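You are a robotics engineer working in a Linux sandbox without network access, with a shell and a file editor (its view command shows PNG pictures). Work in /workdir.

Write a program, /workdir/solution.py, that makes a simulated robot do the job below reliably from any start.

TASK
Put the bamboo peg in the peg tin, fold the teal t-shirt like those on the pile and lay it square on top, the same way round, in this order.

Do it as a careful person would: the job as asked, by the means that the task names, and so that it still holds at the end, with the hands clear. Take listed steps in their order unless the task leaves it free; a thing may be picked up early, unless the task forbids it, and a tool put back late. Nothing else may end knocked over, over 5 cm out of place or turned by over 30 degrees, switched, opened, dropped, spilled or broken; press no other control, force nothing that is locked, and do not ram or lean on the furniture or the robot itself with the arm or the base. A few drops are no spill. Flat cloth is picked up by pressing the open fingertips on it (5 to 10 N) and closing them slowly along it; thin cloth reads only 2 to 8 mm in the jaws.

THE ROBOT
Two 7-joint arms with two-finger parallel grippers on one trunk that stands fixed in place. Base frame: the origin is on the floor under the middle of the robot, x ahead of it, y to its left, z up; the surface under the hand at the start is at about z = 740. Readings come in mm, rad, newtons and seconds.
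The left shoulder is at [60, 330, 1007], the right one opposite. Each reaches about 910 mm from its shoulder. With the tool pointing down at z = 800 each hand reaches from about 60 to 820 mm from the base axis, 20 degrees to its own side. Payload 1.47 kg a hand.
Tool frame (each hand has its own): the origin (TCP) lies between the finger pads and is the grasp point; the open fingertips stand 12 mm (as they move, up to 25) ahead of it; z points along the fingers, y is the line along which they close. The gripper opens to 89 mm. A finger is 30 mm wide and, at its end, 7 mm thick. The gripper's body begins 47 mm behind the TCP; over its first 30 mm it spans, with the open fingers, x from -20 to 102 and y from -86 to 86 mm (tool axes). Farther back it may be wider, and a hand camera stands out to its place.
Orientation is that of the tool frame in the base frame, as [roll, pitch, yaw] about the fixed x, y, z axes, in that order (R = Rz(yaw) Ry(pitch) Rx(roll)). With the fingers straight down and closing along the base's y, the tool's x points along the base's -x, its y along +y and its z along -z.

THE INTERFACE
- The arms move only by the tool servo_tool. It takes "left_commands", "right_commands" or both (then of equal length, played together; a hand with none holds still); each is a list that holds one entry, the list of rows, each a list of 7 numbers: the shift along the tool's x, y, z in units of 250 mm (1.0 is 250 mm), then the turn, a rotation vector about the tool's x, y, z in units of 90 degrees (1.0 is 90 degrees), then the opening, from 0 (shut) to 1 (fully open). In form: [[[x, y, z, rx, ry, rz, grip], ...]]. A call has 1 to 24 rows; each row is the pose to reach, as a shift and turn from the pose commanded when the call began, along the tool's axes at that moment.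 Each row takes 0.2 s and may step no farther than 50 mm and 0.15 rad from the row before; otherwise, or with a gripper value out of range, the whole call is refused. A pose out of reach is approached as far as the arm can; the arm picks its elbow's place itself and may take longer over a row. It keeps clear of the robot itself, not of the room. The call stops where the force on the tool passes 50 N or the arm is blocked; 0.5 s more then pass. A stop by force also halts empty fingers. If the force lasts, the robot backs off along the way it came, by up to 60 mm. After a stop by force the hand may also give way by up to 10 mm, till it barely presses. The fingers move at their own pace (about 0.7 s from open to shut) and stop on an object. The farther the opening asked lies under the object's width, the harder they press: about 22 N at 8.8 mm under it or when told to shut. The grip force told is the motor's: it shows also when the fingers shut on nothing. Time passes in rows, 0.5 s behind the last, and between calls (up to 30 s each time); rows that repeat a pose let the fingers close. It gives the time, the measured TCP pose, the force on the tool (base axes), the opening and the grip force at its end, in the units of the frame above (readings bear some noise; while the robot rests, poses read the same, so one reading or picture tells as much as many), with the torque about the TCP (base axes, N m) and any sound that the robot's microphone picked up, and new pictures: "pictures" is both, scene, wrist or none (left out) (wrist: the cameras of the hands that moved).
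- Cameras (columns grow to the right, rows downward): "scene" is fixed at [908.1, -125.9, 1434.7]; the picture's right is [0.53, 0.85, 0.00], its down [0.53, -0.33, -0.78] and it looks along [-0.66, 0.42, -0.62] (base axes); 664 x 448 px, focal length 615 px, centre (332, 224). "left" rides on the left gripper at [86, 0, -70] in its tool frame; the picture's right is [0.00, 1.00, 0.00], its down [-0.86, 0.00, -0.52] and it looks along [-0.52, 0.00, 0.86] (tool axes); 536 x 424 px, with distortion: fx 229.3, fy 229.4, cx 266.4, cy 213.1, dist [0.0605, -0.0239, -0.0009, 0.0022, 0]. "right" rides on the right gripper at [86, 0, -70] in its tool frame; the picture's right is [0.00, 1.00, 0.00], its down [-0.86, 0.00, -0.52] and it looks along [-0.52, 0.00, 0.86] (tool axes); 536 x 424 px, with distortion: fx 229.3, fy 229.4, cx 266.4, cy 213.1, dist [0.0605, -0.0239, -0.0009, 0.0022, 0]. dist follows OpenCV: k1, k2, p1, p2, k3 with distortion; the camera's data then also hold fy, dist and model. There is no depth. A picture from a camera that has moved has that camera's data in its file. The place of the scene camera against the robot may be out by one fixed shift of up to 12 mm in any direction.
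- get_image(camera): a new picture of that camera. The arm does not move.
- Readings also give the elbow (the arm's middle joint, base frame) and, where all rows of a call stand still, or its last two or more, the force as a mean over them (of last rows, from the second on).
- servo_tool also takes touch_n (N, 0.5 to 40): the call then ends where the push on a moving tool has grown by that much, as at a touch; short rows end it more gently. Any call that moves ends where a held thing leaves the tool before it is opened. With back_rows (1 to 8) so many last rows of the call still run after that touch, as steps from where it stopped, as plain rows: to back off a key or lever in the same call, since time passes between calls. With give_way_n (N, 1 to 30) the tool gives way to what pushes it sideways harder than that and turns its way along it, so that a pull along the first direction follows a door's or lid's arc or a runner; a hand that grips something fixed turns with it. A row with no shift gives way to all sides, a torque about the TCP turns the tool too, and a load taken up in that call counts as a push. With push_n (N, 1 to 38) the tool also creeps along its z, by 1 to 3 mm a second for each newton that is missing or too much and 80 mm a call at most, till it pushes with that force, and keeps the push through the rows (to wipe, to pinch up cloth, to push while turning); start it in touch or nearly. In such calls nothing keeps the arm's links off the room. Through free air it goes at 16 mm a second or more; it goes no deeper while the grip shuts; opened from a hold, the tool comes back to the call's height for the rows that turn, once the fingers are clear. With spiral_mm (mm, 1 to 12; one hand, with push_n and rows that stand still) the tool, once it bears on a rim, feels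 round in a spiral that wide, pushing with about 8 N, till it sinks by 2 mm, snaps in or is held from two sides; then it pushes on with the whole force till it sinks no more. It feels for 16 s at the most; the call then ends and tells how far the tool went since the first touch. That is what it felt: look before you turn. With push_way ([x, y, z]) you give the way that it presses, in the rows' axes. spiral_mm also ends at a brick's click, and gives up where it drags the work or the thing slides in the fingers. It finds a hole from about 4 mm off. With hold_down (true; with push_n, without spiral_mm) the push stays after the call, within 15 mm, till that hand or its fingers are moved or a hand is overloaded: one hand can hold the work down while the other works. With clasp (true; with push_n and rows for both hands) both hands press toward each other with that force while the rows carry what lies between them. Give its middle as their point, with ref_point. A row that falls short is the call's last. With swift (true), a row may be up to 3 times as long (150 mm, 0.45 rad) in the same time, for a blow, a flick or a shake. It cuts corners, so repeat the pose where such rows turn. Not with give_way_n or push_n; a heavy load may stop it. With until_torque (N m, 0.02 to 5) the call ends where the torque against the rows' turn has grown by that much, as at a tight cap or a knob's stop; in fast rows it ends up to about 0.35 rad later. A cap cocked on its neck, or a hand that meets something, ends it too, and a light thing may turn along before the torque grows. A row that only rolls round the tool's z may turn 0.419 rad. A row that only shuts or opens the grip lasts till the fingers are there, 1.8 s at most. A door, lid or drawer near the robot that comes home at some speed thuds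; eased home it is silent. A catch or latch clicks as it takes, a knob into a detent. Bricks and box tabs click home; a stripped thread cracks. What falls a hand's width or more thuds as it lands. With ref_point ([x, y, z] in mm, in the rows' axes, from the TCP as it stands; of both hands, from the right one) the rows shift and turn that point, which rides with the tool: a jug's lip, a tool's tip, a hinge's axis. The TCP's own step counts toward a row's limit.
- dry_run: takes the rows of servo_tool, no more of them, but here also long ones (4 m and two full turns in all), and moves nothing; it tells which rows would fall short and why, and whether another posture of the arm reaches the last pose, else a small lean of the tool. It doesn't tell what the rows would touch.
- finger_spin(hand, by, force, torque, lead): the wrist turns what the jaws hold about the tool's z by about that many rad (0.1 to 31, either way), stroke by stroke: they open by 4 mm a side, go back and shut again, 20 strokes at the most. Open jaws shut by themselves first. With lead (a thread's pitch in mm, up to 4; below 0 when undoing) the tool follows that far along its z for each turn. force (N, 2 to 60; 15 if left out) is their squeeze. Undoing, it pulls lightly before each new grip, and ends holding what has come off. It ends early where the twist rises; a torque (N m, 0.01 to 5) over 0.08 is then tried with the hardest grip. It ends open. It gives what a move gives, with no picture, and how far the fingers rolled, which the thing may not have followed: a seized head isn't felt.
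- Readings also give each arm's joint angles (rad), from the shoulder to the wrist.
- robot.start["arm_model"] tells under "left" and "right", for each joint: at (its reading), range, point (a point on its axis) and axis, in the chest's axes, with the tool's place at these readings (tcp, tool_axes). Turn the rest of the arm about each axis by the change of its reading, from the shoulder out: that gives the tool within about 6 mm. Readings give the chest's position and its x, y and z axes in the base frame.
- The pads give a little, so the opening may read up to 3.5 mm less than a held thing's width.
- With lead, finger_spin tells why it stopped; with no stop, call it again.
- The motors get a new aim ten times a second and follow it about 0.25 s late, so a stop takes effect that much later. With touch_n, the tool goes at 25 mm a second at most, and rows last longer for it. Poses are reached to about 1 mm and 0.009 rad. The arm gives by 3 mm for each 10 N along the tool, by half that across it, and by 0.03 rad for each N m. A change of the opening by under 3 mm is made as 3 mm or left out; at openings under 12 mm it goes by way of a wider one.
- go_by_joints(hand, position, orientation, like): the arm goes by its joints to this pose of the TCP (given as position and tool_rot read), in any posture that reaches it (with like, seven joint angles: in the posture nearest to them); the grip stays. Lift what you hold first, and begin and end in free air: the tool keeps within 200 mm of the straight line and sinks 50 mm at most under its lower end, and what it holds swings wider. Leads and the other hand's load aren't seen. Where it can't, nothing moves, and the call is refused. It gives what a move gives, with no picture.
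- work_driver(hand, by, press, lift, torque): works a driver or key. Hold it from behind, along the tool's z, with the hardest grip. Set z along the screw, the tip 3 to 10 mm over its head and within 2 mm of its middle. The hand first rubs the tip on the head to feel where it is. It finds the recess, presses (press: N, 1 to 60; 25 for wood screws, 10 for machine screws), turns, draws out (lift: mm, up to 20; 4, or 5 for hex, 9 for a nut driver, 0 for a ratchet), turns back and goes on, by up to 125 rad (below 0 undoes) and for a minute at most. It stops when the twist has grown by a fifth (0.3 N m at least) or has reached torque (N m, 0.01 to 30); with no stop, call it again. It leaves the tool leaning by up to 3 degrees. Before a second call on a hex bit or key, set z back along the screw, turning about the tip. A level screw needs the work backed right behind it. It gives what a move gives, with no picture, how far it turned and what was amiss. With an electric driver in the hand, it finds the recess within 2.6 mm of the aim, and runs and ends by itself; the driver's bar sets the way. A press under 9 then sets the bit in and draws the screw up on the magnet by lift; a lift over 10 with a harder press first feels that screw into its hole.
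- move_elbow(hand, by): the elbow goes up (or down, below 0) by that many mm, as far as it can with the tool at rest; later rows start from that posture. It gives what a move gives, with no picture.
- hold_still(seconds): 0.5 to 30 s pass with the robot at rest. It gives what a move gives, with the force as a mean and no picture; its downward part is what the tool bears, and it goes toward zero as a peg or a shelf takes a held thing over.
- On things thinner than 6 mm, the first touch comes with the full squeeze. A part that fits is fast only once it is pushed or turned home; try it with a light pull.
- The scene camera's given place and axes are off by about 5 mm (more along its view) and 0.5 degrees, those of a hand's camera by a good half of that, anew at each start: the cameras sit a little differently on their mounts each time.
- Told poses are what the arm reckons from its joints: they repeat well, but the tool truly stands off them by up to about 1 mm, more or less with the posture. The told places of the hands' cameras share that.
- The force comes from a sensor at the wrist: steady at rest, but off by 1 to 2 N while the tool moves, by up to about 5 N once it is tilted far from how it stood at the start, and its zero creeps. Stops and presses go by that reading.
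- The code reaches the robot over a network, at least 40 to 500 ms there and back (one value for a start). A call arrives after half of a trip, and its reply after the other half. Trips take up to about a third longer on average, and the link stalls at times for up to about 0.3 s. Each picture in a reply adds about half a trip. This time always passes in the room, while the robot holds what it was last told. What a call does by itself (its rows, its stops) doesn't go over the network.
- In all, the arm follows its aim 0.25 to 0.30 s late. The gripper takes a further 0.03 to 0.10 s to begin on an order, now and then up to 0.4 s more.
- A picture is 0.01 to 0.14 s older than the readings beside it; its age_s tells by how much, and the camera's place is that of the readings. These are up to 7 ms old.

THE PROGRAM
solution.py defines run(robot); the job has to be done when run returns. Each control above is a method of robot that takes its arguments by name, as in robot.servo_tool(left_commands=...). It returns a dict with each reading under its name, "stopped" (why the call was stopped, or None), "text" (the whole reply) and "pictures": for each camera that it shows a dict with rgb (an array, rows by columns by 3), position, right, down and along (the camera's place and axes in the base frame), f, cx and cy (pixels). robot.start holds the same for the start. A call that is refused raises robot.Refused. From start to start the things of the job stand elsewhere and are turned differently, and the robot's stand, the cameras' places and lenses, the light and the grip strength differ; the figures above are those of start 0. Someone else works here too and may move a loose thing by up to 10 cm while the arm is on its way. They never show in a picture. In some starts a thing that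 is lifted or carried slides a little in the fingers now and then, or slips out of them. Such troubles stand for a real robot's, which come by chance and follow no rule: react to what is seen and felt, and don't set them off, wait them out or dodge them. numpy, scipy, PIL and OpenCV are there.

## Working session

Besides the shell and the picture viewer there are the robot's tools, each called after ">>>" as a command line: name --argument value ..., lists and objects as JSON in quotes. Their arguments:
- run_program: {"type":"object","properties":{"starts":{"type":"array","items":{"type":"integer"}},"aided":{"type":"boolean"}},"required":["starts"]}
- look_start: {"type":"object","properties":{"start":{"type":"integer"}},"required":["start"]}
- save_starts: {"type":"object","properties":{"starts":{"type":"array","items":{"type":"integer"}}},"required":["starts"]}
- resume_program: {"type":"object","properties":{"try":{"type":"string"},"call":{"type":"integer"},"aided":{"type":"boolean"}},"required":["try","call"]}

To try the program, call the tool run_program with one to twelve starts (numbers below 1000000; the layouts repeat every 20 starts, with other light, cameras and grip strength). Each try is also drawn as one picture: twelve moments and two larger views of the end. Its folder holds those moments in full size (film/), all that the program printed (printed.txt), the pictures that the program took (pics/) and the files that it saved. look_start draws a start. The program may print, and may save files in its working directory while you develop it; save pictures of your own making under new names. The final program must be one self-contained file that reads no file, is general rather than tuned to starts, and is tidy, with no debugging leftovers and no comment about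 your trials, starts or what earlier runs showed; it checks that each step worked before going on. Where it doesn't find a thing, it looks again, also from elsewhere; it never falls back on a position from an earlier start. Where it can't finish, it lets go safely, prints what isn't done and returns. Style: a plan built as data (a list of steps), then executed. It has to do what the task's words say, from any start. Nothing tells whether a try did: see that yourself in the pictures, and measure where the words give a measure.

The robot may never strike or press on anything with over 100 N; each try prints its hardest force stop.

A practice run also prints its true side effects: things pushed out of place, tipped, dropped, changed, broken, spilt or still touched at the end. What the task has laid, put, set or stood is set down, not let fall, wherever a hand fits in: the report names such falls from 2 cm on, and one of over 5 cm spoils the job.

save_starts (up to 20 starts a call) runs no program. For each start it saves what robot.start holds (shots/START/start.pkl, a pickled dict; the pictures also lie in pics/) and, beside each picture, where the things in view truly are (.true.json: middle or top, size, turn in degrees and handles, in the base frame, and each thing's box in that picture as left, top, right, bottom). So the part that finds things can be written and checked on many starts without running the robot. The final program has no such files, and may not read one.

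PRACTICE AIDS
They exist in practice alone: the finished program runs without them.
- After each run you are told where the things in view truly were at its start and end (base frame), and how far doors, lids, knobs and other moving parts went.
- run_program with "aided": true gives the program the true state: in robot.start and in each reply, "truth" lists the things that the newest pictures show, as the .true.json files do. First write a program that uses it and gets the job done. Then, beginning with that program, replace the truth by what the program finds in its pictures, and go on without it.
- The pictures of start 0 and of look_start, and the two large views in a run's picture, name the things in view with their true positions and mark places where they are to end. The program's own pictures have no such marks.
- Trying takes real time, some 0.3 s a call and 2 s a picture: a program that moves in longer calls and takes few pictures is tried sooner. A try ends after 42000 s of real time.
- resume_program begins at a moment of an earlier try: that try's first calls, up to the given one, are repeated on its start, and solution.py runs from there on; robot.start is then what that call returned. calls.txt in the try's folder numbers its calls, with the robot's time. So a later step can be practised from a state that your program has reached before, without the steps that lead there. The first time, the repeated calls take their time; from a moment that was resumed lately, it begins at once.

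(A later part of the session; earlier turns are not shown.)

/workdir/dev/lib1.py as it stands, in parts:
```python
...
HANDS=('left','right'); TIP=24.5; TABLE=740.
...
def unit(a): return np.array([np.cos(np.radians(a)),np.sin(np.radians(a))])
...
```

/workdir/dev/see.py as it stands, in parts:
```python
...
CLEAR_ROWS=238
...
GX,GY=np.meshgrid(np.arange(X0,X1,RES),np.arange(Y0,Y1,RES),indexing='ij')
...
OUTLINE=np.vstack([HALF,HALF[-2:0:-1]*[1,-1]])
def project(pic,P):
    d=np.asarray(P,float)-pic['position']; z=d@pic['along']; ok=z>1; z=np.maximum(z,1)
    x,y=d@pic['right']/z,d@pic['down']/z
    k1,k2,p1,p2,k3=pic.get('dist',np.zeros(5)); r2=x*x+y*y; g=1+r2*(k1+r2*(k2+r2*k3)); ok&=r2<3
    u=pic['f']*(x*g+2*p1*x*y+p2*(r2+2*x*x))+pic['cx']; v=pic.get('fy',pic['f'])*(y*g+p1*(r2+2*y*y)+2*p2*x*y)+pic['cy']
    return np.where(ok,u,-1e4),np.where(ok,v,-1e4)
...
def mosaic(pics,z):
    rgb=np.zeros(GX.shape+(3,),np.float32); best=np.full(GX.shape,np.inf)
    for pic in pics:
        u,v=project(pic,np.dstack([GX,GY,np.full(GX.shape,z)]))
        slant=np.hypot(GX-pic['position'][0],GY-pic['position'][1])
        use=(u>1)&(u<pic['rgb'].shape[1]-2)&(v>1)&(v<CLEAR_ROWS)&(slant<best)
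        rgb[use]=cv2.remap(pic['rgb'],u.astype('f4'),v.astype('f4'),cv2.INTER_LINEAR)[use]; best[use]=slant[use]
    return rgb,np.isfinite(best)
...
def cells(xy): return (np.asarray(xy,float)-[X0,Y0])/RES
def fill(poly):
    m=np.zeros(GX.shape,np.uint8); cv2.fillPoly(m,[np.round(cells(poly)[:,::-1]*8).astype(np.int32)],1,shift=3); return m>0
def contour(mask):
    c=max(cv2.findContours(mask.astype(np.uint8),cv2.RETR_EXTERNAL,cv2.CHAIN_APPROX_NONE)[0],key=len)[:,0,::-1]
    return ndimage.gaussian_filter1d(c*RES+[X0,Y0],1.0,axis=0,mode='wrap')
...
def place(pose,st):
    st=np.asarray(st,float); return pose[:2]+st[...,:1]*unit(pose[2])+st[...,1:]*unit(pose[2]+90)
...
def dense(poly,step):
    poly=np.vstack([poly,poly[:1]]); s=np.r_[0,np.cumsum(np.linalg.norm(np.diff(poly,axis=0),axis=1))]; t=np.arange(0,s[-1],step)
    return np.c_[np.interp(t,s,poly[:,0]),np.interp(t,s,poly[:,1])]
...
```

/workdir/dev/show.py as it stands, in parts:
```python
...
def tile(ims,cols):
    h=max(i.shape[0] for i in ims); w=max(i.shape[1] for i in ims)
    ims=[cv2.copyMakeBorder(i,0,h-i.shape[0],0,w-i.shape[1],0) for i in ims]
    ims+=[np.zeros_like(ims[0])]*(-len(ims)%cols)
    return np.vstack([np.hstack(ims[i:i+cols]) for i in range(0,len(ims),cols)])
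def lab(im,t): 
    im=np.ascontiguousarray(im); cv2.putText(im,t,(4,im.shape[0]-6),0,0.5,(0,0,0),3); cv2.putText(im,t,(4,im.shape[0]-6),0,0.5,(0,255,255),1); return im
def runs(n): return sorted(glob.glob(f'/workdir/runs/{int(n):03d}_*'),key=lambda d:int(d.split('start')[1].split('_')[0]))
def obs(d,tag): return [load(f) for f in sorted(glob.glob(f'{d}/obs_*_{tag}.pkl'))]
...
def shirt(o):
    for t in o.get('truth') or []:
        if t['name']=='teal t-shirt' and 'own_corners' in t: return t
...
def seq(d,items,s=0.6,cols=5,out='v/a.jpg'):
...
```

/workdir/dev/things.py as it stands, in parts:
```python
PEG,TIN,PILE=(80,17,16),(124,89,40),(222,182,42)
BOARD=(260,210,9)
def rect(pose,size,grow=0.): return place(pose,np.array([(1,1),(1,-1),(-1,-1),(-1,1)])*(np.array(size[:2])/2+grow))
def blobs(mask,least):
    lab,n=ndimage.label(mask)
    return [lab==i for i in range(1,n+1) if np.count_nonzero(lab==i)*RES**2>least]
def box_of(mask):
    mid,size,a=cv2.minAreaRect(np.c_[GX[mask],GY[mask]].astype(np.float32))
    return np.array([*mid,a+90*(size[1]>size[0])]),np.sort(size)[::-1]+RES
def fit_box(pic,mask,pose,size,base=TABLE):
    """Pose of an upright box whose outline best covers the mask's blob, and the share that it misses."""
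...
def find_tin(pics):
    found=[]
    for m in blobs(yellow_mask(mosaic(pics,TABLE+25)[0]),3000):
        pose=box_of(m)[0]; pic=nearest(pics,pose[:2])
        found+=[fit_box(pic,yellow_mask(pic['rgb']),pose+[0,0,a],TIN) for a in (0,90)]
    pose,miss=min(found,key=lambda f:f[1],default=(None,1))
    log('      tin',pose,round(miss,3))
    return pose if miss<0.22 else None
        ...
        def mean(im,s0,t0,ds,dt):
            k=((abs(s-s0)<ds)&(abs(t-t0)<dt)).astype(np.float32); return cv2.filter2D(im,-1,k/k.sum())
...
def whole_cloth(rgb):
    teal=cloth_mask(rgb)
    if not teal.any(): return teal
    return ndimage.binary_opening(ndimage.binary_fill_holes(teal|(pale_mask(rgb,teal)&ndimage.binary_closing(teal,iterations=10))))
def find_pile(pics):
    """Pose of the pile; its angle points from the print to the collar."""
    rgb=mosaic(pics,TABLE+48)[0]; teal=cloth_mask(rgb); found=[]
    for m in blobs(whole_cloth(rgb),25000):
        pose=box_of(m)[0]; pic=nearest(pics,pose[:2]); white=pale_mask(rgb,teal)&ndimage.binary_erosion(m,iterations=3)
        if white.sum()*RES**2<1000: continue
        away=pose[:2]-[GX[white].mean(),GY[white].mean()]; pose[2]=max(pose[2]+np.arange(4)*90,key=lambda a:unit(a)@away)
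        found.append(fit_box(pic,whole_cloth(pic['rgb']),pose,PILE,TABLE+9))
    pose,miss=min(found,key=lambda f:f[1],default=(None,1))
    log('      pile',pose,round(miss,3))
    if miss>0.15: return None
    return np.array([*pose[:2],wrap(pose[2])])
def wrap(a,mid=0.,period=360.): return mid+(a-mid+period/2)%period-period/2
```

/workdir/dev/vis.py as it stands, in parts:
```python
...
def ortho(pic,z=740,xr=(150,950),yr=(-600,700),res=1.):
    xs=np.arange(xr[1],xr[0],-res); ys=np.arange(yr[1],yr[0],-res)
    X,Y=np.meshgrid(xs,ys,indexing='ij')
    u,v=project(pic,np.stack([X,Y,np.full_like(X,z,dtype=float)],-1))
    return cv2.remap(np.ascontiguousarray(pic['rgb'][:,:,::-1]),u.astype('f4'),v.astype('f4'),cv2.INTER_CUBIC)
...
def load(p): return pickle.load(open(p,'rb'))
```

>>> run_program --starts '[100,101,102,103,104,105,106,107,108,109]' --aided true

```text
start 100: the program ran to its end; ended at 26 s after 11 calls; force stops 0; side effects: none; picture: runs/006_start100/film.png
truly, at the start (base frame, mm): bamboo peg middle [325.0, 359.0, 748.0], turned 177.0 degrees; peg tin top [519.0, 447.0, 744.0], turned -115.0 degrees; teal t-shirt middle [403.0, 114.0, 772.0], its own corners (two of the hem, then the upper outer ends) [[324.0, 110.0, 741.0], [396.0, 118.0, 741.0], [452.0, 16.0, 741.0], [348.0, 191.0, 741.0]], the middle of its top edge [487.0, 92.0, 745.0], 21% lying open; peg tin middle [519.0, 447.0, 760.0], turned -115.0 degrees
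truly, at the end (base frame, mm): bamboo peg middle [517.0, 446.0, 752.0], turned -114.0 degrees; peg tin top [519.0, 447.0, 744.0], turned -115.0 degrees; teal t-shirt middle [403.0, 114.0, 772.0], its own corners (two of the hem, then the upper outer ends) [[324.0, 110.0, 741.0], [396.0, 118.0, 741.0], [452.0, 16.0, 741.0], [348.0, 191.0, 741.0]], the middle of its top edge [487.0, 92.0, 745.0], 21% lying open; peg tin middle [519.0, 447.0, 760.0], turned -115.0 degrees; folded teal t-shirt middle [388.0, -375.0, 780.0], turned -113.0 degrees

start 101: the program ran to its end; ended at 30 s after 11 calls; force stops 0; side effects: none; picture: runs/006_start101/film.png
truly, at the start (base frame, mm): bamboo peg middle [354.0, 323.0, 748.0], turned -78.0 degrees; peg tin top [517.0, 337.0, 744.0], turned -103.0 degrees; teal t-shirt middle [403.0, 14.0, 772.0], its own corners (two of the hem, then the upper outer ends) [[324.0, 10.0, 741.0], [396.0, 18.0, 741.0], [452.0, -84.0, 741.0], [348.0, 91.0, 741.0]], the middle of its top edge [487.0, -8.0, 745.0], 21% lying open; peg tin middle [517.0, 337.0, 760.0], turned -103.0 degrees
truly, at the end (base frame, mm): bamboo peg middle [518.0, 334.0, 752.0], turned 77.0 degrees; peg tin top [517.0, 337.0, 744.0], turned -103.0 degrees; teal t-shirt middle [403.0, 14.0, 772.0], its own corners (two of the hem, then the upper outer ends) [[324.0, 10.0, 741.0], [396.0, 18.0, 741.0], [452.0, -84.0, 741.0], [348.0, 91.0, 741.0]], the middle of its top edge [487.0, -8.0, 745.0], 21% lying open; peg tin middle [517.0, 337.0, 760.0], turned -103.0 degrees

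start 102: the program ran to its end; ended at 35 s after 12 calls; force stops 0; side effects: none; picture: runs/006_start102/film.png
truly, at the start (base frame, mm): bamboo peg middle [328.0, 426.0, 748.0], turned -56.0 degrees; peg tin top [445.0, 389.0, 744.0], turned -88.0 degrees; teal t-shirt middle [403.0, 114.0, 772.0], its own corners (two of the hem, then the upper outer ends) [[324.0, 110.0, 741.0], [396.0, 118.0, 741.0], [452.0, 16.0, 741.0], [348.0, 191.0, 741.0]], the middle of its top edge [487.0, 92.0, 745.0], 21% lying open; peg tin middle [445.0, 389.0, 760.0], turned -88.0 degrees; folded teal t-shirt middle [385.0, -335.0, 780.0], turned -66.0 degrees; folded teal t-shirt middle [397.0, -339.0, 759.0], turned -68.0 degrees; shirt board middle [392.0, -336.0, 744.0], turned -67.0 degrees
truly, at the end (base frame, mm): bamboo peg middle [446.0, 384.0, 752.0], turned 92.0 degrees; peg tin top [445.0, 389.0, 744.0], turned -88.0 degrees; teal t-shirt middle [403.0, 114.0, 772.0], its own corners (two of the hem, then the upper outer ends) [[324.0, 110.0, 741.0], [396.0, 118.0, 741.0], [452.0, 16.0, 741.0], [348.0, 191.0, 741.0]], the middle of its top edge [487.0, 92.0, 745.0], 21% lying open; peg tin middle [445.0, 389.0, 760.0], turned -88.0 degrees; folded teal t-shirt middle [385.0, -335.0, 780.0], turned -66.0 degrees; folded teal t-shirt middle [397.0, -339.0, 759.0], turned -68.0 degrees; shirt board middle [392.0, -336.0, 744.0], turned -67.0 degrees

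start 103: the program ran to its end; ended at 27 s after 11 calls; force stops 0; side effects: none; picture: runs/006_start103/film.png
truly, at the start (base frame, mm): bamboo peg middle [338.0, 303.0, 748.0], turned 50.0 degrees; peg tin top [501.0, 314.0, 744.0], turned -91.0 degrees; teal t-shirt middle [403.0, 14.0, 772.0], its own corners (two of the hem, then the upper outer ends) [[324.0, 10.0, 741.0], [396.0, 18.0, 741.0], [452.0, -84.0, 741.0], [348.0, 91.0, 741.0]], the middle of its top edge [487.0, -8.0, 745.0], 21% lying open; peg tin middle [501.0, 314.0, 760.0], turned -91.0 degrees
truly, at the end (base frame, mm): bamboo peg middle [504.0, 317.0, 752.0], turned -89.0 degrees; peg tin top [501.0, 314.0, 744.0], turned -91.0 degrees; teal t-shirt middle [403.0, 14.0, 772.0], its own corners (two of the hem, then the upper outer ends) [[324.0, 10.0, 741.0], [396.0, 18.0, 741.0], [452.0, -84.0, 741.0], [348.0, 91.0, 741.0]], the middle of its top edge [487.0, -8.0, 745.0], 21% lying open; peg tin middle [501.0, 314.0, 760.0], turned -91.0 degrees

start 104: the program ran to its end; ended at 33 s after 12 calls; force stops 0; side effects: none; picture: runs/006_start104/film.png
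truly, at the start (base frame, mm): bamboo peg middle [325.0, 427.0, 748.0], turned 99.0 degrees; peg tin top [441.0, 375.0, 744.0], turned 62.0 degrees; teal t-shirt middle [403.0, 114.0, 772.0], its own corners (two of the hem, then the upper outer ends) [[324.0, 110.0, 741.0], [396.0, 118.0, 741.0], [452.0, 16.0, 741.0], [348.0, 191.0, 741.0]], the middle of its top edge [487.0, 92.0, 745.0], 21% lying open; folded teal t-shirt middle [426.0, -201.0, 780.0], turned -77.0 degrees; peg tin middle [441.0, 375.0, 760.0], turned 62.0 degrees; folded teal t-shirt middle [439.0, -200.0, 759.0], turned -80.0 degrees; shirt board middle [433.0, -203.0, 744.0], turned -78.0 degrees
truly, at the end (base frame, mm): bamboo peg middle [441.0, 372.0, 752.0], turned 64.0 degrees; peg tin top [441.0, 375.0, 744.0], turned 62.0 degrees; teal t-shirt middle [403.0, 114.0, 772.0], its own corners (two of the hem, then the upper outer ends) [[324.0, 110.0, 741.0], [396.0, 118.0, 741.0], [452.0, 16.0, 741.0], [348.0, 191.0, 741.0]], the middle of its top edge [487.0, 92.0, 745.0], 21% lying open; peg tin middle [441.0, 375.0, 760.0], turned 62.0 degrees; folded teal t-shirt middle [426.0, -201.0, 780.0], turned -77.0 degrees; folded teal t-shirt middle [439.0, -200.0, 759.0], turned -80.0 degrees; shirt board middle [433.0, -203.0, 744.0], turned -78.0 degrees

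start 105: the program ran to its end; ended at 33 s after 12 calls; force stops 0; side effects: none; picture: runs/006_start105/film.png
truly, at the start (base frame, mm): bamboo peg middle [354.0, 397.0, 748.0], turned -103.0 degrees; peg tin top [525.0, 398.0, 744.0], turned -111.0 degrees; teal t-shirt middle [403.0, 114.0, 772.0], its own corners (two of the hem, then the upper outer ends) [[324.0, 110.0, 741.0], [396.0, 118.0, 741.0], [452.0, 16.0, 741.0], [348.0, 191.0, 741.0]], the middle of its top edge [487.0, 92.0, 745.0], 21% lying open; peg tin middle [525.0, 398.0, 760.0], turned -111.0 degrees
truly, at the end (base frame, mm): bamboo peg middle [532.0, 401.0, 752.0], turned -111.0 degrees; peg tin top [525.0, 398.0, 744.0], turned -111.0 degrees; teal t-shirt middle [403.0, 114.0, 772.0], its own corners (two of the hem, then the upper outer ends) [[324.0, 110.0, 741.0], [396.0, 118.0, 741.0], [452.0, 16.0, 741.0], [348.0, 191.0, 741.0]], the middle of its top edge [487.0, 92.0, 745.0], 21% lying open; peg tin middle [525.0, 398.0, 760.0], turned -111.0 degrees; folded teal t-shirt middle [441.0, -375.0, 780.0], turned -62.0 degrees; folded teal t-shirt middle [453.0, -381.0, 759.0], turned -65.0 degrees; shirt board middle [449.0, -375.0, 744.0], turned -63.0 degrees

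start 106: the program ran to its end; ended at 33 s after 12 calls; force stops 0; side effects: none; picture: runs/006_start106/film.png
truly, at the start (base frame, mm): bamboo peg middle [323.0, 403.0, 748.0], turned -102.0 degrees; peg tin top [452.0, 324.0, 744.0], turned 63.0 degrees; teal t-shirt middle [403.0, 64.0, 772.0], its own corners (two of the hem, then the upper outer ends) [[324.0, 60.0, 741.0], [396.0, 68.0, 741.0], [452.0, -34.0, 741.0], [348.0, 141.0, 741.0]], the middle of its top edge [487.0, 42.0, 745.0], 21% lying open; peg tin middle [452.0, 324.0, 760.0], turned 63.0 degrees; folded teal t-shirt middle [361.0, -297.0, 780.0], turned -71.0 degrees; folded teal t-shirt middle [374.0, -298.0, 759.0], turned -73.0 degrees; shirt board middle [369.0, -298.0, 744.0], turned -72.0 degrees
truly, at the end (base frame, mm): bamboo peg middle [457.0, 324.0, 752.0], turned -115.0 degrees; peg tin top [452.0, 324.0, 744.0], turned 63.0 degrees; teal t-shirt middle [403.0, 64.0, 772.0], its own corners (two of the hem, then the upper outer ends) [[324.0, 60.0, 741.0], [396.0, 68.0, 741.0], [452.0, -34.0, 741.0], [348.0, 141.0, 741.0]], the middle of its top edge [487.0, 42.0, 745.0], 21% lying open; peg tin middle [452.0, 324.0, 760.0], turned 63.0 degrees; folded teal t-shirt middle [361.0, -297.0, 780.0], turned -71.0 degrees; folded teal t-shirt middle [374.0, -298.0, 759.0], turned -73.0 degrees; shirt board middle [369.0, -298.0, 744.0], turned -72.0 degrees

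start 107: the program ran to its end; ended at 34 s after 12 calls; force stops 0; side effects: none; picture: runs/006_start107/film.png
truly, at the start (base frame, mm): bamboo peg middle [349.0, 324.0, 748.0], turned -75.0 degrees; peg tin top [468.0, 387.0, 744.0], turned -120.0 degrees; teal t-shirt middle [403.0, 64.0, 772.0], its own corners (two of the hem, then the upper outer ends) [[324.0, 60.0, 741.0], [396.0, 68.0, 741.0], [452.0, -34.0, 741.0], [348.0, 141.0, 741.0]], the middle of its top edge [487.0, 42.0, 745.0], 21% lying open; peg tin middle [468.0, 387.0, 760.0], turned -120.0 degrees
truly, at the end (base frame, mm): bamboo peg middle [472.0, 393.0, 752.0], turned 59.0 degrees; peg tin top [468.0, 387.0, 744.0], turned -120.0 degrees; teal t-shirt middle [403.0, 64.0, 772.0], its own corners (two of the hem, then the upper outer ends) [[324.0, 60.0, 741.0], [396.0, 68.0, 741.0], [452.0, -34.0, 741.0], [348.0, 141.0, 741.0]], the middle of its top edge [487.0, 42.0, 745.0], 21% lying open; peg tin middle [468.0, 387.0, 760.0], turned -120.0 degrees; folded teal t-shirt middle [376.0, -360.0, 780.0], turned -63.0 degrees; folded teal t-shirt middle [388.0, -366.0, 759.0], turned -66.0 degrees; shirt board middle [383.0, -360.0, 744.0], turned -64.0 degrees

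start 108: the program ran to its end; ended at 25 s after 11 calls; force stops 0; side effects: none; picture: runs/006_start108/film.png
truly, at the start (base frame, mm): bamboo peg middle [325.0, 281.0, 748.0], turned -90.0 degrees; peg tin top [466.0, 277.0, 744.0], turned -86.0 degrees; teal t-shirt middle [403.0, 14.0, 772.0], its own corners (two of the hem, then the upper outer ends) [[324.0, 10.0, 741.0], [396.0, 18.0, 741.0], [452.0, -84.0, 741.0], [348.0, 91.0, 741.0]], the middle of its top edge [487.0, -8.0, 745.0], 21% lying open; peg tin middle [466.0, 277.0, 760.0], turned -86.0 degrees
truly, at the end (base frame, mm): bamboo peg middle [469.0, 277.0, 752.0], turned -86.0 degrees; peg tin top [466.0, 277.0, 744.0], turned -86.0 degrees; teal t-shirt middle [403.0, 14.0, 772.0], its own corners (two of the hem, then the upper outer ends) [[324.0, 10.0, 741.0], [396.0, 18.0, 741.0], [452.0, -84.0, 741.0], [348.0, 91.0, 741.0]], the middle of its top edge [487.0, -8.0, 745.0], 21% lying open; peg tin middle [466.0, 277.0, 760.0], turned -86.0 degrees

start 109: the program ran to its end; ended at 28 s after 12 calls; force stops 0; side effects: none; picture: runs/006_start109/film.png
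truly, at the start (base frame, mm): bamboo peg middle [344.0, 447.0, 748.0], turned 44.0 degrees; peg tin top [491.0, 437.0, 744.0], turned -128.0 degrees; teal t-shirt middle [403.0, 114.0, 772.0], its own corners (two of the hem, then the upper outer ends) [[324.0, 110.0, 741.0], [396.0, 118.0, 741.0], [452.0, 16.0, 741.0], [348.0, 191.0, 741.0]], the middle of its top edge [487.0, 92.0, 745.0], 21% lying open; peg tin middle [491.0, 437.0, 760.0], turned -128.0 degrees
truly, at the end (base frame, mm): bamboo peg middle [492.0, 437.0, 752.0], turned 53.0 degrees; peg tin top [491.0, 437.0, 744.0], turned -128.0 degrees; teal t-shirt middle [403.0, 114.0, 772.0], its own corners (two of the hem, then the upper outer ends) [[324.0, 110.0, 741.0], [396.0, 118.0, 741.0], [452.0, 16.0, 741.0], [348.0, 191.0, 741.0]], the middle of its top edge [487.0, 92.0, 745.0], 21% lying open; peg tin middle [491.0, 437.0, 760.0], turned -128.0 degrees; folded teal t-shirt middle [373.0, -366.0, 780.0], turned -74.0 degrees; folded teal t-shirt middle [386.0, -365.0, 759.0], turned -77.0 degrees; shirt board middle [380.0, -367.0, 744.0], turned -75.0 degrees
```

```bash
cd /workdir; for s in 100 101 103 108 107; do echo $s; grep -vE 'obs|^[0-9]' runs/006_start$s/log.txt | sed 's/np.float..//g' | cut -c1-110 | tr '\n' ';' | tr -s ' '; echo; done; grep -E '^[0-9]' runs/006_start102/log.txt | cut -c1-110; python3 - <<'E'
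import sys; sys.path.insert(0,'dev')
from show import *
ims=[]
for s in (101,108):
    ims+=seq(f'/workdir/runs/006_start{s}',[('survey','left right'),('overpeg','left'),('overtin','left'),('intin','left')],s=0.65,out=None)
ims+=seq(f'/workdir/runs/006_start102',[('survey','left right'),('overtin','left'),('intin','left'),('pile','right')],s=0.65,out=None)
cv2.imwrite('v/a.jpg',tile(ims,5))
E
```

```text
100
 q [-0.112, -0.147, 0.098, 1.539, 0.014, 1.744, -0.017]; q [0.22, -0.098, 0.017, 1.487, 0.0, 1.756, 0.239]; peg ((0.4086461), array([326., 358., 0.]), (4.510148)); tin [515.7 444.7 65.6] 0.069; pile [ 388.8 -374.2 335.3] 0.153; TRUE bamboo peg [325.0, 359.0, 748.0] 177.0; TRUE peg tin [519.0, 447.0, 760.0] -115.0; TRUE pile [388.0, -375.0, 780.0] -113.0; peg ((0.4023676), array([328., 360., 0.]), (4.482203)); TRUE bamboo peg [325.0, 359.0, 748.0] 177.0; check (array([516.7, 443.8, 64.8]), (0.06063824407019673)); TRUE peg tin [519.0, 447.0, 760.0] -115.0; peg ((0.42374372), array([516., 438., 60.]), (4.290204)); TRUE bamboo peg [517.0, 446.0, 752.0] -114.0;
101
 q [-0.061, -0.141, 0.054, 1.534, 0.005, 1.749, -0.007]; q [0.255, -0.103, -0.016, 1.494, -0.003, 1.749, 0.239]; peg ((0.5642996), array([360., 324., 100.]), (4.3215632)); tin [518.7 338.2 77.7] 0.078; pile [ 384.2 -436.5 357.3] 0.175; TRUE bamboo peg [354.0, 323.0, 748.0] -78.0; TRUE peg tin [517.0, 337.0, 760.0] -103.0; peg ((0.4651847), array([356., 318., 100.]), (4.292927)); TRUE bamboo peg [354.0, 323.0, 748.0] -78.0; check (array([517. , 338.6, 78.7]), (0.06549601372489657)); TRUE peg tin [517.0, 337.0, 760.0] -103.0; peg ((0.26621675), array([518., 332., 80.]), (4.2284336)); TRUE bamboo peg [518.0, 334.0, 752.0] 77.0;
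103
 q [-0.101, -0.145, 0.087, 1.538, 0.014, 1.745, -0.01]; q [0.302, -0.099, -0.058, 1.492, -0.007, 1.751, 0.244]; peg ((0.44313145), array([342., 302., 50.]), (4.3791237)); tin [503.3 312. 89.9] 0.057; pile [ 438.6 -484.7 334.5] 0.161; TRUE bamboo peg [338.0, 303.0, 748.0] 50.0; TRUE peg tin [501.0, 314.0, 760.0] -91.0; peg ((0.4418621), array([344., 308., 50.]), (4.472839)); TRUE bamboo peg [338.0, 303.0, 748.0] 50.0; check (array([499.9, 307.9, 88.4]), (0.02902604548789435)); TRUE peg tin [501.0, 314.0, 760.0] -91.0; peg ((0.3938284), array([504., 310., 90.]), (4.435637)); TRUE bamboo peg [504.0, 317.0, 752.0] -89.0;
108
 q [-0.04, -0.138, 0.033, 1.529, 0.007, 1.752, -0.005]; q [0.298, -0.101, -0.058, 1.492, -0.003, 1.751, 0.243]; peg ((0.61580706), array([332., 282., 90.]), (4.375201)); tin [468.7 277.7 94.4] 0.071; pile [ 374. -456.4 348. ] 0.168; TRUE bamboo peg [325.0, 281.0, 748.0] -90.0; TRUE peg tin [466.0, 277.0, 760.0] -86.0; peg ((0.50828123), array([326., 282., 90.]), (4.5024176)); TRUE bamboo peg [325.0, 281.0, 748.0] -90.0; check (array([467.1, 278.7, 93.8]), (0.05814712528245041)); TRUE peg tin [466.0, 277.0, 760.0] -86.0; peg ((0.29571772), array([470., 272., 90.]), (4.3864164)); TRUE bamboo peg [469.0, 277.0, 752.0] -86.0;
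107
 q [-0.04, -0.145, 0.035, 1.539, 0.003, 1.745, -0.009]; q [0.36, -0.101, -0.11, 1.491, -0.01, 1.751, 0.25]; peg ((0.6058216), array([356., 332., 100.]), (4.3074975)); tin [470.8 393.4 239.3] 0.081; pile [ 377.6 -360.8 25.5] 0.084; TRUE bamboo peg [349.0, 324.0, 748.0] -75.0; TRUE peg tin [468.0, 387.0, 760.0] -120.0; TRUE pile [376.0, -360.0, 780.0] -63.0; peg ((0.4370923), array([352., 322., 100.]), (4.308155)); TRUE bamboo peg [349.0, 324.0, 748.0] -75.0; check (array([467.2, 390.1, 240.2]), (0.042487684729064036)); TRUE peg tin [468.0, 387.0, 760.0] -120.0; peg ((0.52027345), array([474., 400., 60.]), (4.255004)); TRUE bamboo peg [472.0, 393.0, 752.0] 59.0; pile [ 377.1 -365.2 30. ] 0.107; TRUE pile [376.0, -360.0, 780.0] -63.0; TRUE pile0 [388.0, -366.0, 759.0] -66.0; TRUE shirt board [383.0, -360.0, 744.0] -64.0;
1 [joints] t=3.7 wall=10 l:[470, 330, 1170] F[-0.2, 0.6, -0.1] w88.7 r:[463, 8, 1003] F[-0.1, 0.1, -0.1] w88.7
2 [joints] t=7.7 wall=20 l:[470, 330, 1170] F[-0.5, 0.1, -0.1] w88.7 r:[470, -230, 1170] F[0.0, -0.3, -0.1] w8
3 [survey] t=8.8 wall=28 l:[469, 331, 1170] F[-0.4, 0.0, 0.0] w88.7 r:[470, -230, 1170] F[-0.1, 0.0, -0.3] w88
4 [overpeg] t=13.7 wall=40 l:[332, 425, 871] F[-0.5, 0.0, 0.1] w52.9 r:[470, -230, 1170] F[0.0, -0.1, 0.1] w88
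5 [down] t=17.2 wall=49 l:[327, 422, 742] F[-0.8, -0.3, -0.1] w52.9 r:[470, -230, 1170] F[-0.2, -0.1, 0.2] w88
6 [shut] t=19.0 wall=55 l:[329, 423, 744] F[0.2, 0.3, -0.1] w16.0 r:[470, -230, 1170] F[0.1, -0.1, 0.0] w88.7 
7 [up] t=20.3 wall=60 l:[328, 422, 793] F[0.3, 0.0, -0.1] w16.0 r:[470, -230, 1170] F[-0.1, 0.0, 0.1] w88.7 
8 [overtin] t=25.0 wall=76 l:[447, 388, 792] F[0.1, 0.2, 0.1] w16.0 r:[470, -230, 1170] F[0.0, -0.1, 0.0] w88.
9 [low] t=26.3 wall=80 l:[446, 388, 758] F[0.0, 0.5, -0.4] w16.0 r:[470, -230, 1170] F[0.1, 0.1, 0.0] w88.7 
10 [touch] t=28.2 wall=88 l:[446, 387, 748] F[-0.3, -0.1, -0.2] w16.0 r:[470, -230, 1170] F[0.0, 0.0, 0.4] w88
11 [intin] t=30.8 wall=96 l:[446, 386, 900] F[-0.3, 0.3, -0.1] w88.7 r:[470, -230, 1170] F[0.2, 0.1, 0.3] w88.
12 [pile] t=34.8 wall=108 l:[446, 386, 900] F[0.3, -0.2, 0.0] w88.7 r:[360, -343, 990] F[-0.3, 0.2, 0.0] w88.7
```

View /workdir/v/a.jpg

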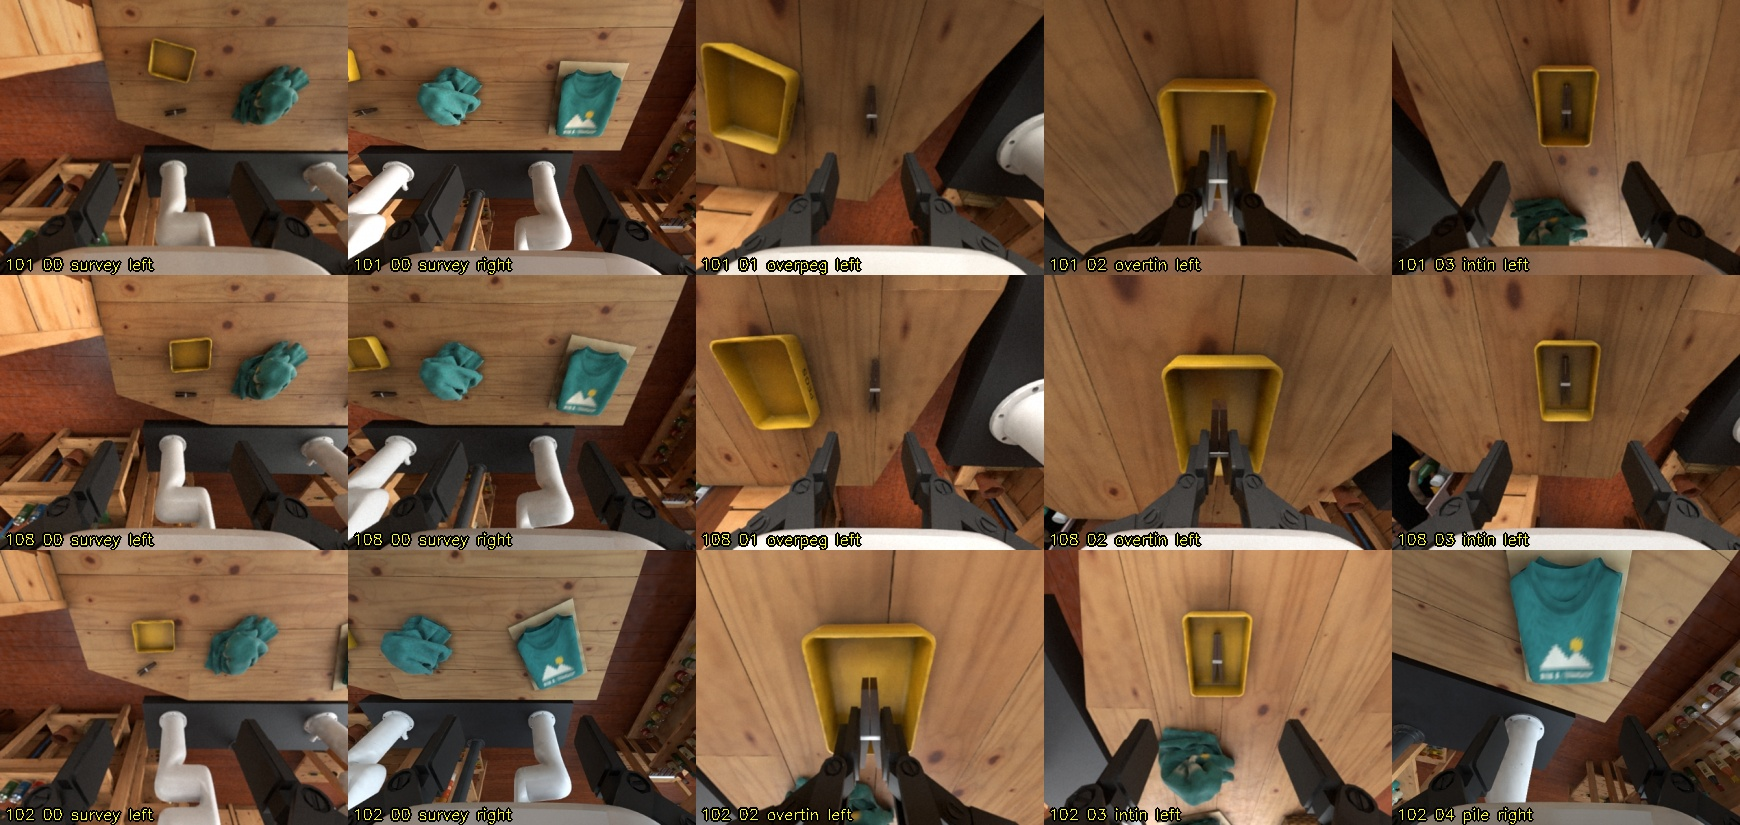

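```bash
cd /workdir; cat > /tmp/c.py <<'E'
import sys,json,glob,pickle; sys.path.insert(0,'dev')
for f in ('lib1','see','things'): exec(open(f'dev/{f}.py').read())
from show import tile,lab,runs,obs
np.set_printoptions(precision=1,suppress=True)
log=lambda *a:None
L={}
for d in runs(6)+runs(5):
    n=int(d.split('start')[1])%20
    if n in L: continue
    o=obs(d,'survey')[0]; V=[o['pictures'][c] for c in HANDS]
    rgb=mosaic(V,788)[0]; m=[m for m in blobs(whole_cloth(rgb),25000)]; m=min(m,key=lambda m:GY[m].mean()); p=box_of(m)[0]; p[2]=wrap(p[2],0,90)
    res=[fit_box(V[1],whole_cloth(V[1]['rgb']),p,(l,w,h),z) for l,w,h,z in ((222,182,42,749),(224,182,20,766),(224,184,10,775))]
    T=[t for t in o['truth'] if t['name'].startswith('folded')]
    print(n,[(r[0],round(float(r[1]),2)) for r in res],[(t['centre'][:2],t['yaw']+90) for t in T][:1])
    L[n]=(res[1][0],find_tin(V))
L[12]=(np.array([380,-202,6.]),np.array([495,388,-91.])); L[14]=(np.array([438,-206,23.]),np.array([473,401,-87.])); L[11]=(np.array([410,-181,28.]),np.array([508,447,-63.]))
pickle.dump(L,open('/tmp/L.pkl','wb'))
E
python3 /tmp/c.py | sed 's/array//g'
cat > /tmp/e.py <<'E'
import sys,json,glob,pickle; sys.path.insert(0,'dev')
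for f in ('lib1','see','things'): exec(open(f'dev/{f}.py').read())
from show import tile,lab
L=pickle.load(open('/tmp/L.pkl','rb')); pts=dense(OUTLINE,10.); ims=[]
def sd(pose,size,p):
    d=p-pose[:2]; q=np.abs(np.stack([d@unit(pose[2]),d@unit(pose[2]+90)],-1))-np.array(size[:2])/2
    return np.linalg.norm(np.maximum(q,0),axis=-1)+np.minimum(q.max(-1),0)
for n in sorted(L):
    pile,tin=L[n]; im=np.full((260,420,3),255,'u1'); px=lambda p:np.round(np.c_[(620-p[:,1])/3,(880-p[:,0])/3]).astype(np.int32)
    cv2.polylines(im,[px(rect(pile,BOARD)),px(rect(tin,TIN)),px(np.array([[880,-560],[180,-560],[180,260],[320,635]]))],True,(0,0,0)); s=f'{n}'
    for a0,xs,col in ((0,range(200,262,10),(0,0,255)),(180,range(680,742,10),(255,0,0))):
        best=(-1e9,)
        for x in xs:
          for y in range(-150,250,5):
            for a in range(-20,21,5):
                pose=np.array([x,y,a0+a]); p=place(pose,pts); c=min(sd(pile,BOARD,p).min(),sd(tin,TIN,p).min(),p[:,0].min()-180+15,40)
                sc=c-abs(a)*.4-abs(p[:,1].mean())*.02
                if sc>best[0]: best=(sc,c,pose)
        cv2.polylines(im,[px(place(best[2],OUTLINE))],True,col); s+=f' | {best[1]:.0f} {best[2].tolist()}'
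    ims.append(lab(im,s))
cv2.imwrite('v/a.jpg',tile(ims,4))
E
python3 /tmp/e.py
```

```text
0 [(([ 388.8, -374.2,  -24.7]), 0.15), (([ 385.2, -377. ,  -24.7]), 0.12), (([ 387.7, -375.4,  -24.1]), 0.11)] [([388.0, -375.0], -23.0)]
1 [(([ 384.2, -436.5,   -2.7]), 0.17), (([ 384.7, -440. ,   -3. ]), 0.13), (([ 385.5, -441.3,   -3.5]), 0.12)] []
2 [(([ 387.2, -331. ,   22.9]), 0.08), (([ 388.6, -330.9,   22.8]), 0.06), (([ 389.5, -330.5,   23.3]), 0.07)] [([385.0, -335.0], 24.0)]
3 [(([ 438.6, -484.7,  -25.5]), 0.16), (([ 441.1, -483.8,  -23.1]), 0.11), (([ 442.5, -482.4,  -22.1]), 0.1)] []
4 [(([ 431.9, -202.5,   11.2]), 0.07), (([ 430.9, -202.5,   11.3]), 0.07), (([ 430.8, -202.1,   11. ]), 0.07)] [([426.0, -201.0], 13.0)]
5 [(([ 437.1, -370.5,   26.6]), 0.1), (([ 438.7, -371.2,   26.5]), 0.08), (([ 439.7, -370. ,   26.5]), 0.09)] [([441.0, -375.0], 28.0)]
6 [(([ 365.6, -295.1,   16.6]), 0.1), (([ 367.6, -295.9,   17.2]), 0.08), (([ 368.6, -294.8,   17. ]), 0.08)] [([361.0, -297.0], 19.0)]
7 [(([ 377.6, -360.8,   25.5]), 0.08), (([ 379.7, -360.7,   25.8]), 0.06), (([ 381.1, -360.2,   26.1]), 0.07)] [([376.0, -360.0], 27.0)]
8 [(([ 374. , -456.4,  -12. ]), 0.17), (([ 372.9, -458.4,  -12.2]), 0.11), (([ 373.6, -455.1,  -10.9]), 0.1)] []
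9 [(([ 378.3, -362.8,   13.8]), 0.09), (([ 380.4, -363.7,   14.1]), 0.07), (([ 381.2, -362.4,   14.4]), 0.08)] [([373.0, -366.0], 16.0)]
16 [(([ 403.1, -339.8,  -22.3]), 0.11), (([ 403. , -342.3,  -22.5]), 0.09), (([ 402.6, -341.4,  -21.9]), 0.09)] [([405.0, -344.0], -21.0)]
19 [(([ 417.2, -207. ,  -14.9]), 0.06), (([ 417.2, -207.6,  -12.7]), 0.06), (([ 417. , -206.8,  -14.9]), 0.06)] [([412.0, -203.0], -14.0)]
```

View /workdir/v/a.jpg

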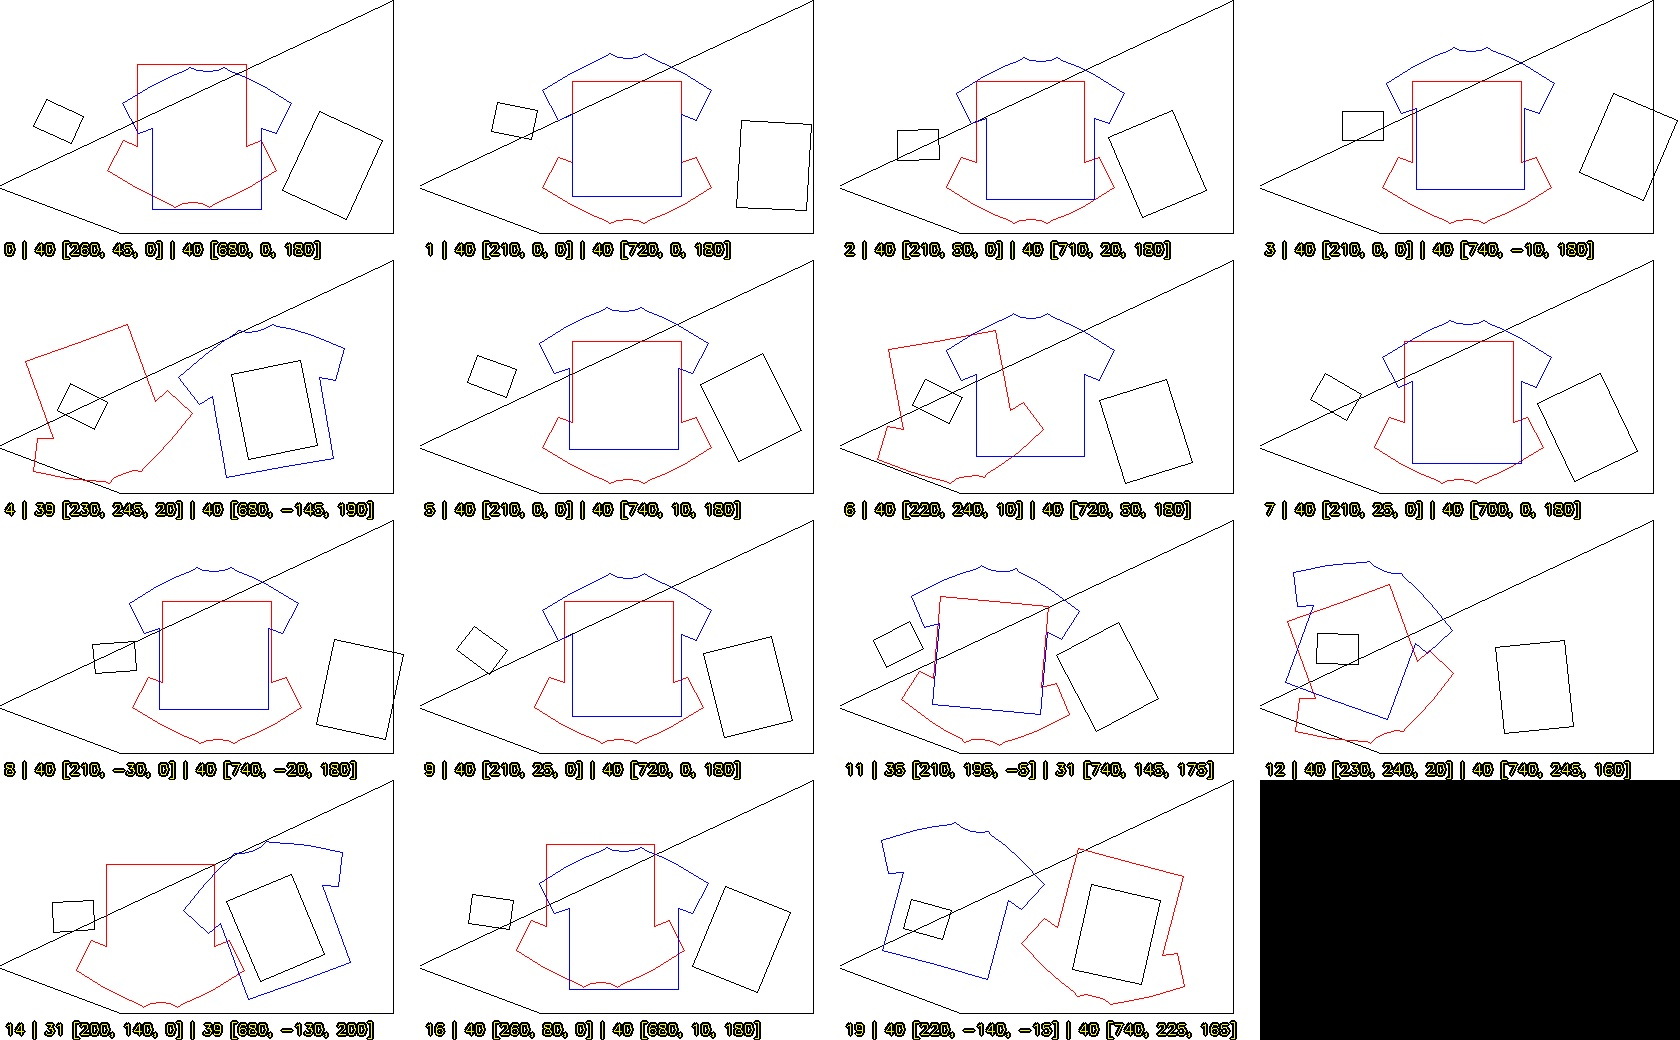

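```bash
cd /workdir; sed -i 's/pts=dense(OUTLINE,10.); ims=\[\]/pts=np.vstack([dense(OUTLINE,10.),[(s,t) for s in range(60,420,60) for t in (-110,-55,0,55,110)]]); ims=[]/; s/for n in sorted(L):/for n in (4,6,11,12,14,19):/; s/tile(ims,4)/tile(ims,3)/' /tmp/e.py; python3 /tmp/e.py
```

```text
(no output)
```

View /workdir/v/a.jpg

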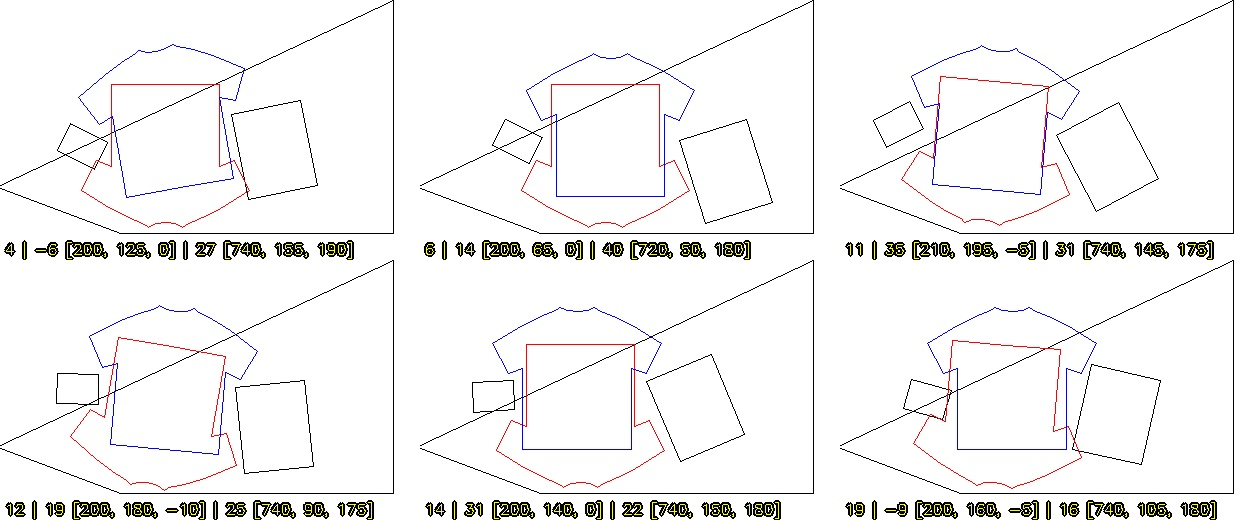

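```bash
cd /workdir; cat >> dev/things.py <<'E'
def cloth_outline(pics,pile,z=TABLE+5):
    """Footprint of the loose shirt: what every picture that shows a spot takes for cloth."""
    out=np.ones(GX.shape,bool); once=np.zeros(GX.shape,bool)
    for pic in pics:
        u,v=project(pic,np.dstack([GX,GY,np.full(GX.shape,z)])); seen=(u>1)&(u<pic['rgb'].shape[1]-2)&(v>1)&(v<CLEAR_ROWS)
        m=cv2.remap(whole_cloth(pic['rgb'][:CLEAR_ROWS+4]).astype(np.float32),u.astype('f4'),v.astype('f4'),cv2.INTER_LINEAR)>0.5
        out&=m|~seen; once|=seen
    out&=once&~fill(rect(pile,PILE,14))
    return max(blobs(ndimage.binary_opening(out,iterations=2),4000),key=np.sum,default=None)
def corners(mask,reach=36.):
    """Tips of the outline, most promising first, each with the way into the cloth."""
    p=dense(contour(mask),3.); k=int(reach/3); mid=np.array([GX[mask].mean(),GY[mask].mean()])
    inward=sum(np.roll(p,j,0) for j in range(-k,k+1))/(2*k+1)-p; sharp=np.linalg.norm(inward,axis=1); inward/=sharp[:,None]+1e-6
    convex=mask[tuple(np.round(cells(p+inward*8)).astype(int).clip(0,np.array(GX.shape)-1).T)]
    tips=np.nonzero(convex&(sharp==ndimage.maximum_filter1d(sharp,k+1,mode='wrap'))&(sharp>5))[0]
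    score=np.linalg.norm(p-mid,axis=1)+4*sharp-0.2*(p-mid)[:,1]
    return [(p[i],inward[i],score[i]) for i in tips[np.argsort(-score[tips])]]
E
sed -i 's/(222,182,42)/(224,182,20)/; s/pose,PILE,TABLE+9)/pose,PILE,TABLE+26)/; s/if miss>0.15: return None/if miss>0.2: return None/' dev/things.py
cat > /tmp/f.py <<'E'
import sys,json,glob,pickle; sys.path.insert(0,'dev')
for f in ('lib1','see','things'): exec(open(f'dev/{f}.py').read())
from show import tile,lab,runs,obs,shirt,ortho
np.set_printoptions(precision=1,suppress=True)
log=lambda *a:None; ims=[]
for d in runs(6):
    o=obs(d,'survey')[0]; V=[o['pictures'][c] for c in HANDS]; pile=find_pile(V); m=cloth_outline(V,pile); y0=shirt(o)['centre'][1]
    C=corners(m); print([((p-[0,y0]).round().tolist(),round(np.degrees(np.arctan2(*n[::-1]))),round(s)) for p,n,s in C[:3]])
    im=ortho(V[1],745,(250,560),(y0-170,y0+170),1.); px=lambda p:np.round(np.c_[y0+170-p[:,1],560-p[:,0]]).astype(np.int32)
    cv2.polylines(im,[px(contour(m))],True,(255,255,255))
    for i,(p,n,s) in enumerate(C): cv2.polylines(im,[px(np.array([p,p+22*n]))],False,(0,0,255),2 if i==0 else 1)
    ims.append(im)
cv2.imwrite('v/a.jpg',tile(ims,5))
E
python3 /tmp/f.py
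```

```text
[([446.0, -112.0], 89, 186), ([394.0, -103.0], 98, 163), ([496.0, -36.0], 149, 147)]
[([319.0, -14.0], -22, 153), ([448.0, -111.0], 88, 134), ([393.0, -101.0], 93, 119)]
[([452.0, -115.0], 90, 187), ([398.0, -105.0], 97, 160), ([502.0, -42.0], 146, 146)]
[([453.0, -117.0], 92, 189), ([392.0, -106.0], 86, 157), ([504.0, -38.0], 159, 147)]
[([450.0, -113.0], 88, 185), ([395.0, -104.0], 94, 161), ([306.0, 51.0], -6, 141)]
[([451.0, -112.0], 93, 188), ([396.0, -100.0], 94, 153), ([308.0, 56.0], -8, 140)]
[([452.0, -116.0], 86, 189), ([394.0, -105.0], 87, 165), ([494.0, -65.0], -174, 150)]
[([455.0, -111.0], 97, 187), ([396.0, -99.0], 93, 152), ([337.0, 102.0], -56, 143)]
[([450.0, -117.0], 89, 186), ([492.0, -65.0], -177, 152), ([395.0, -104.0], 95, 150)]
[([454.0, -113.0], 89, 189), ([397.0, -103.0], 92, 160), ([491.0, -68.0], -178, 150)]
```

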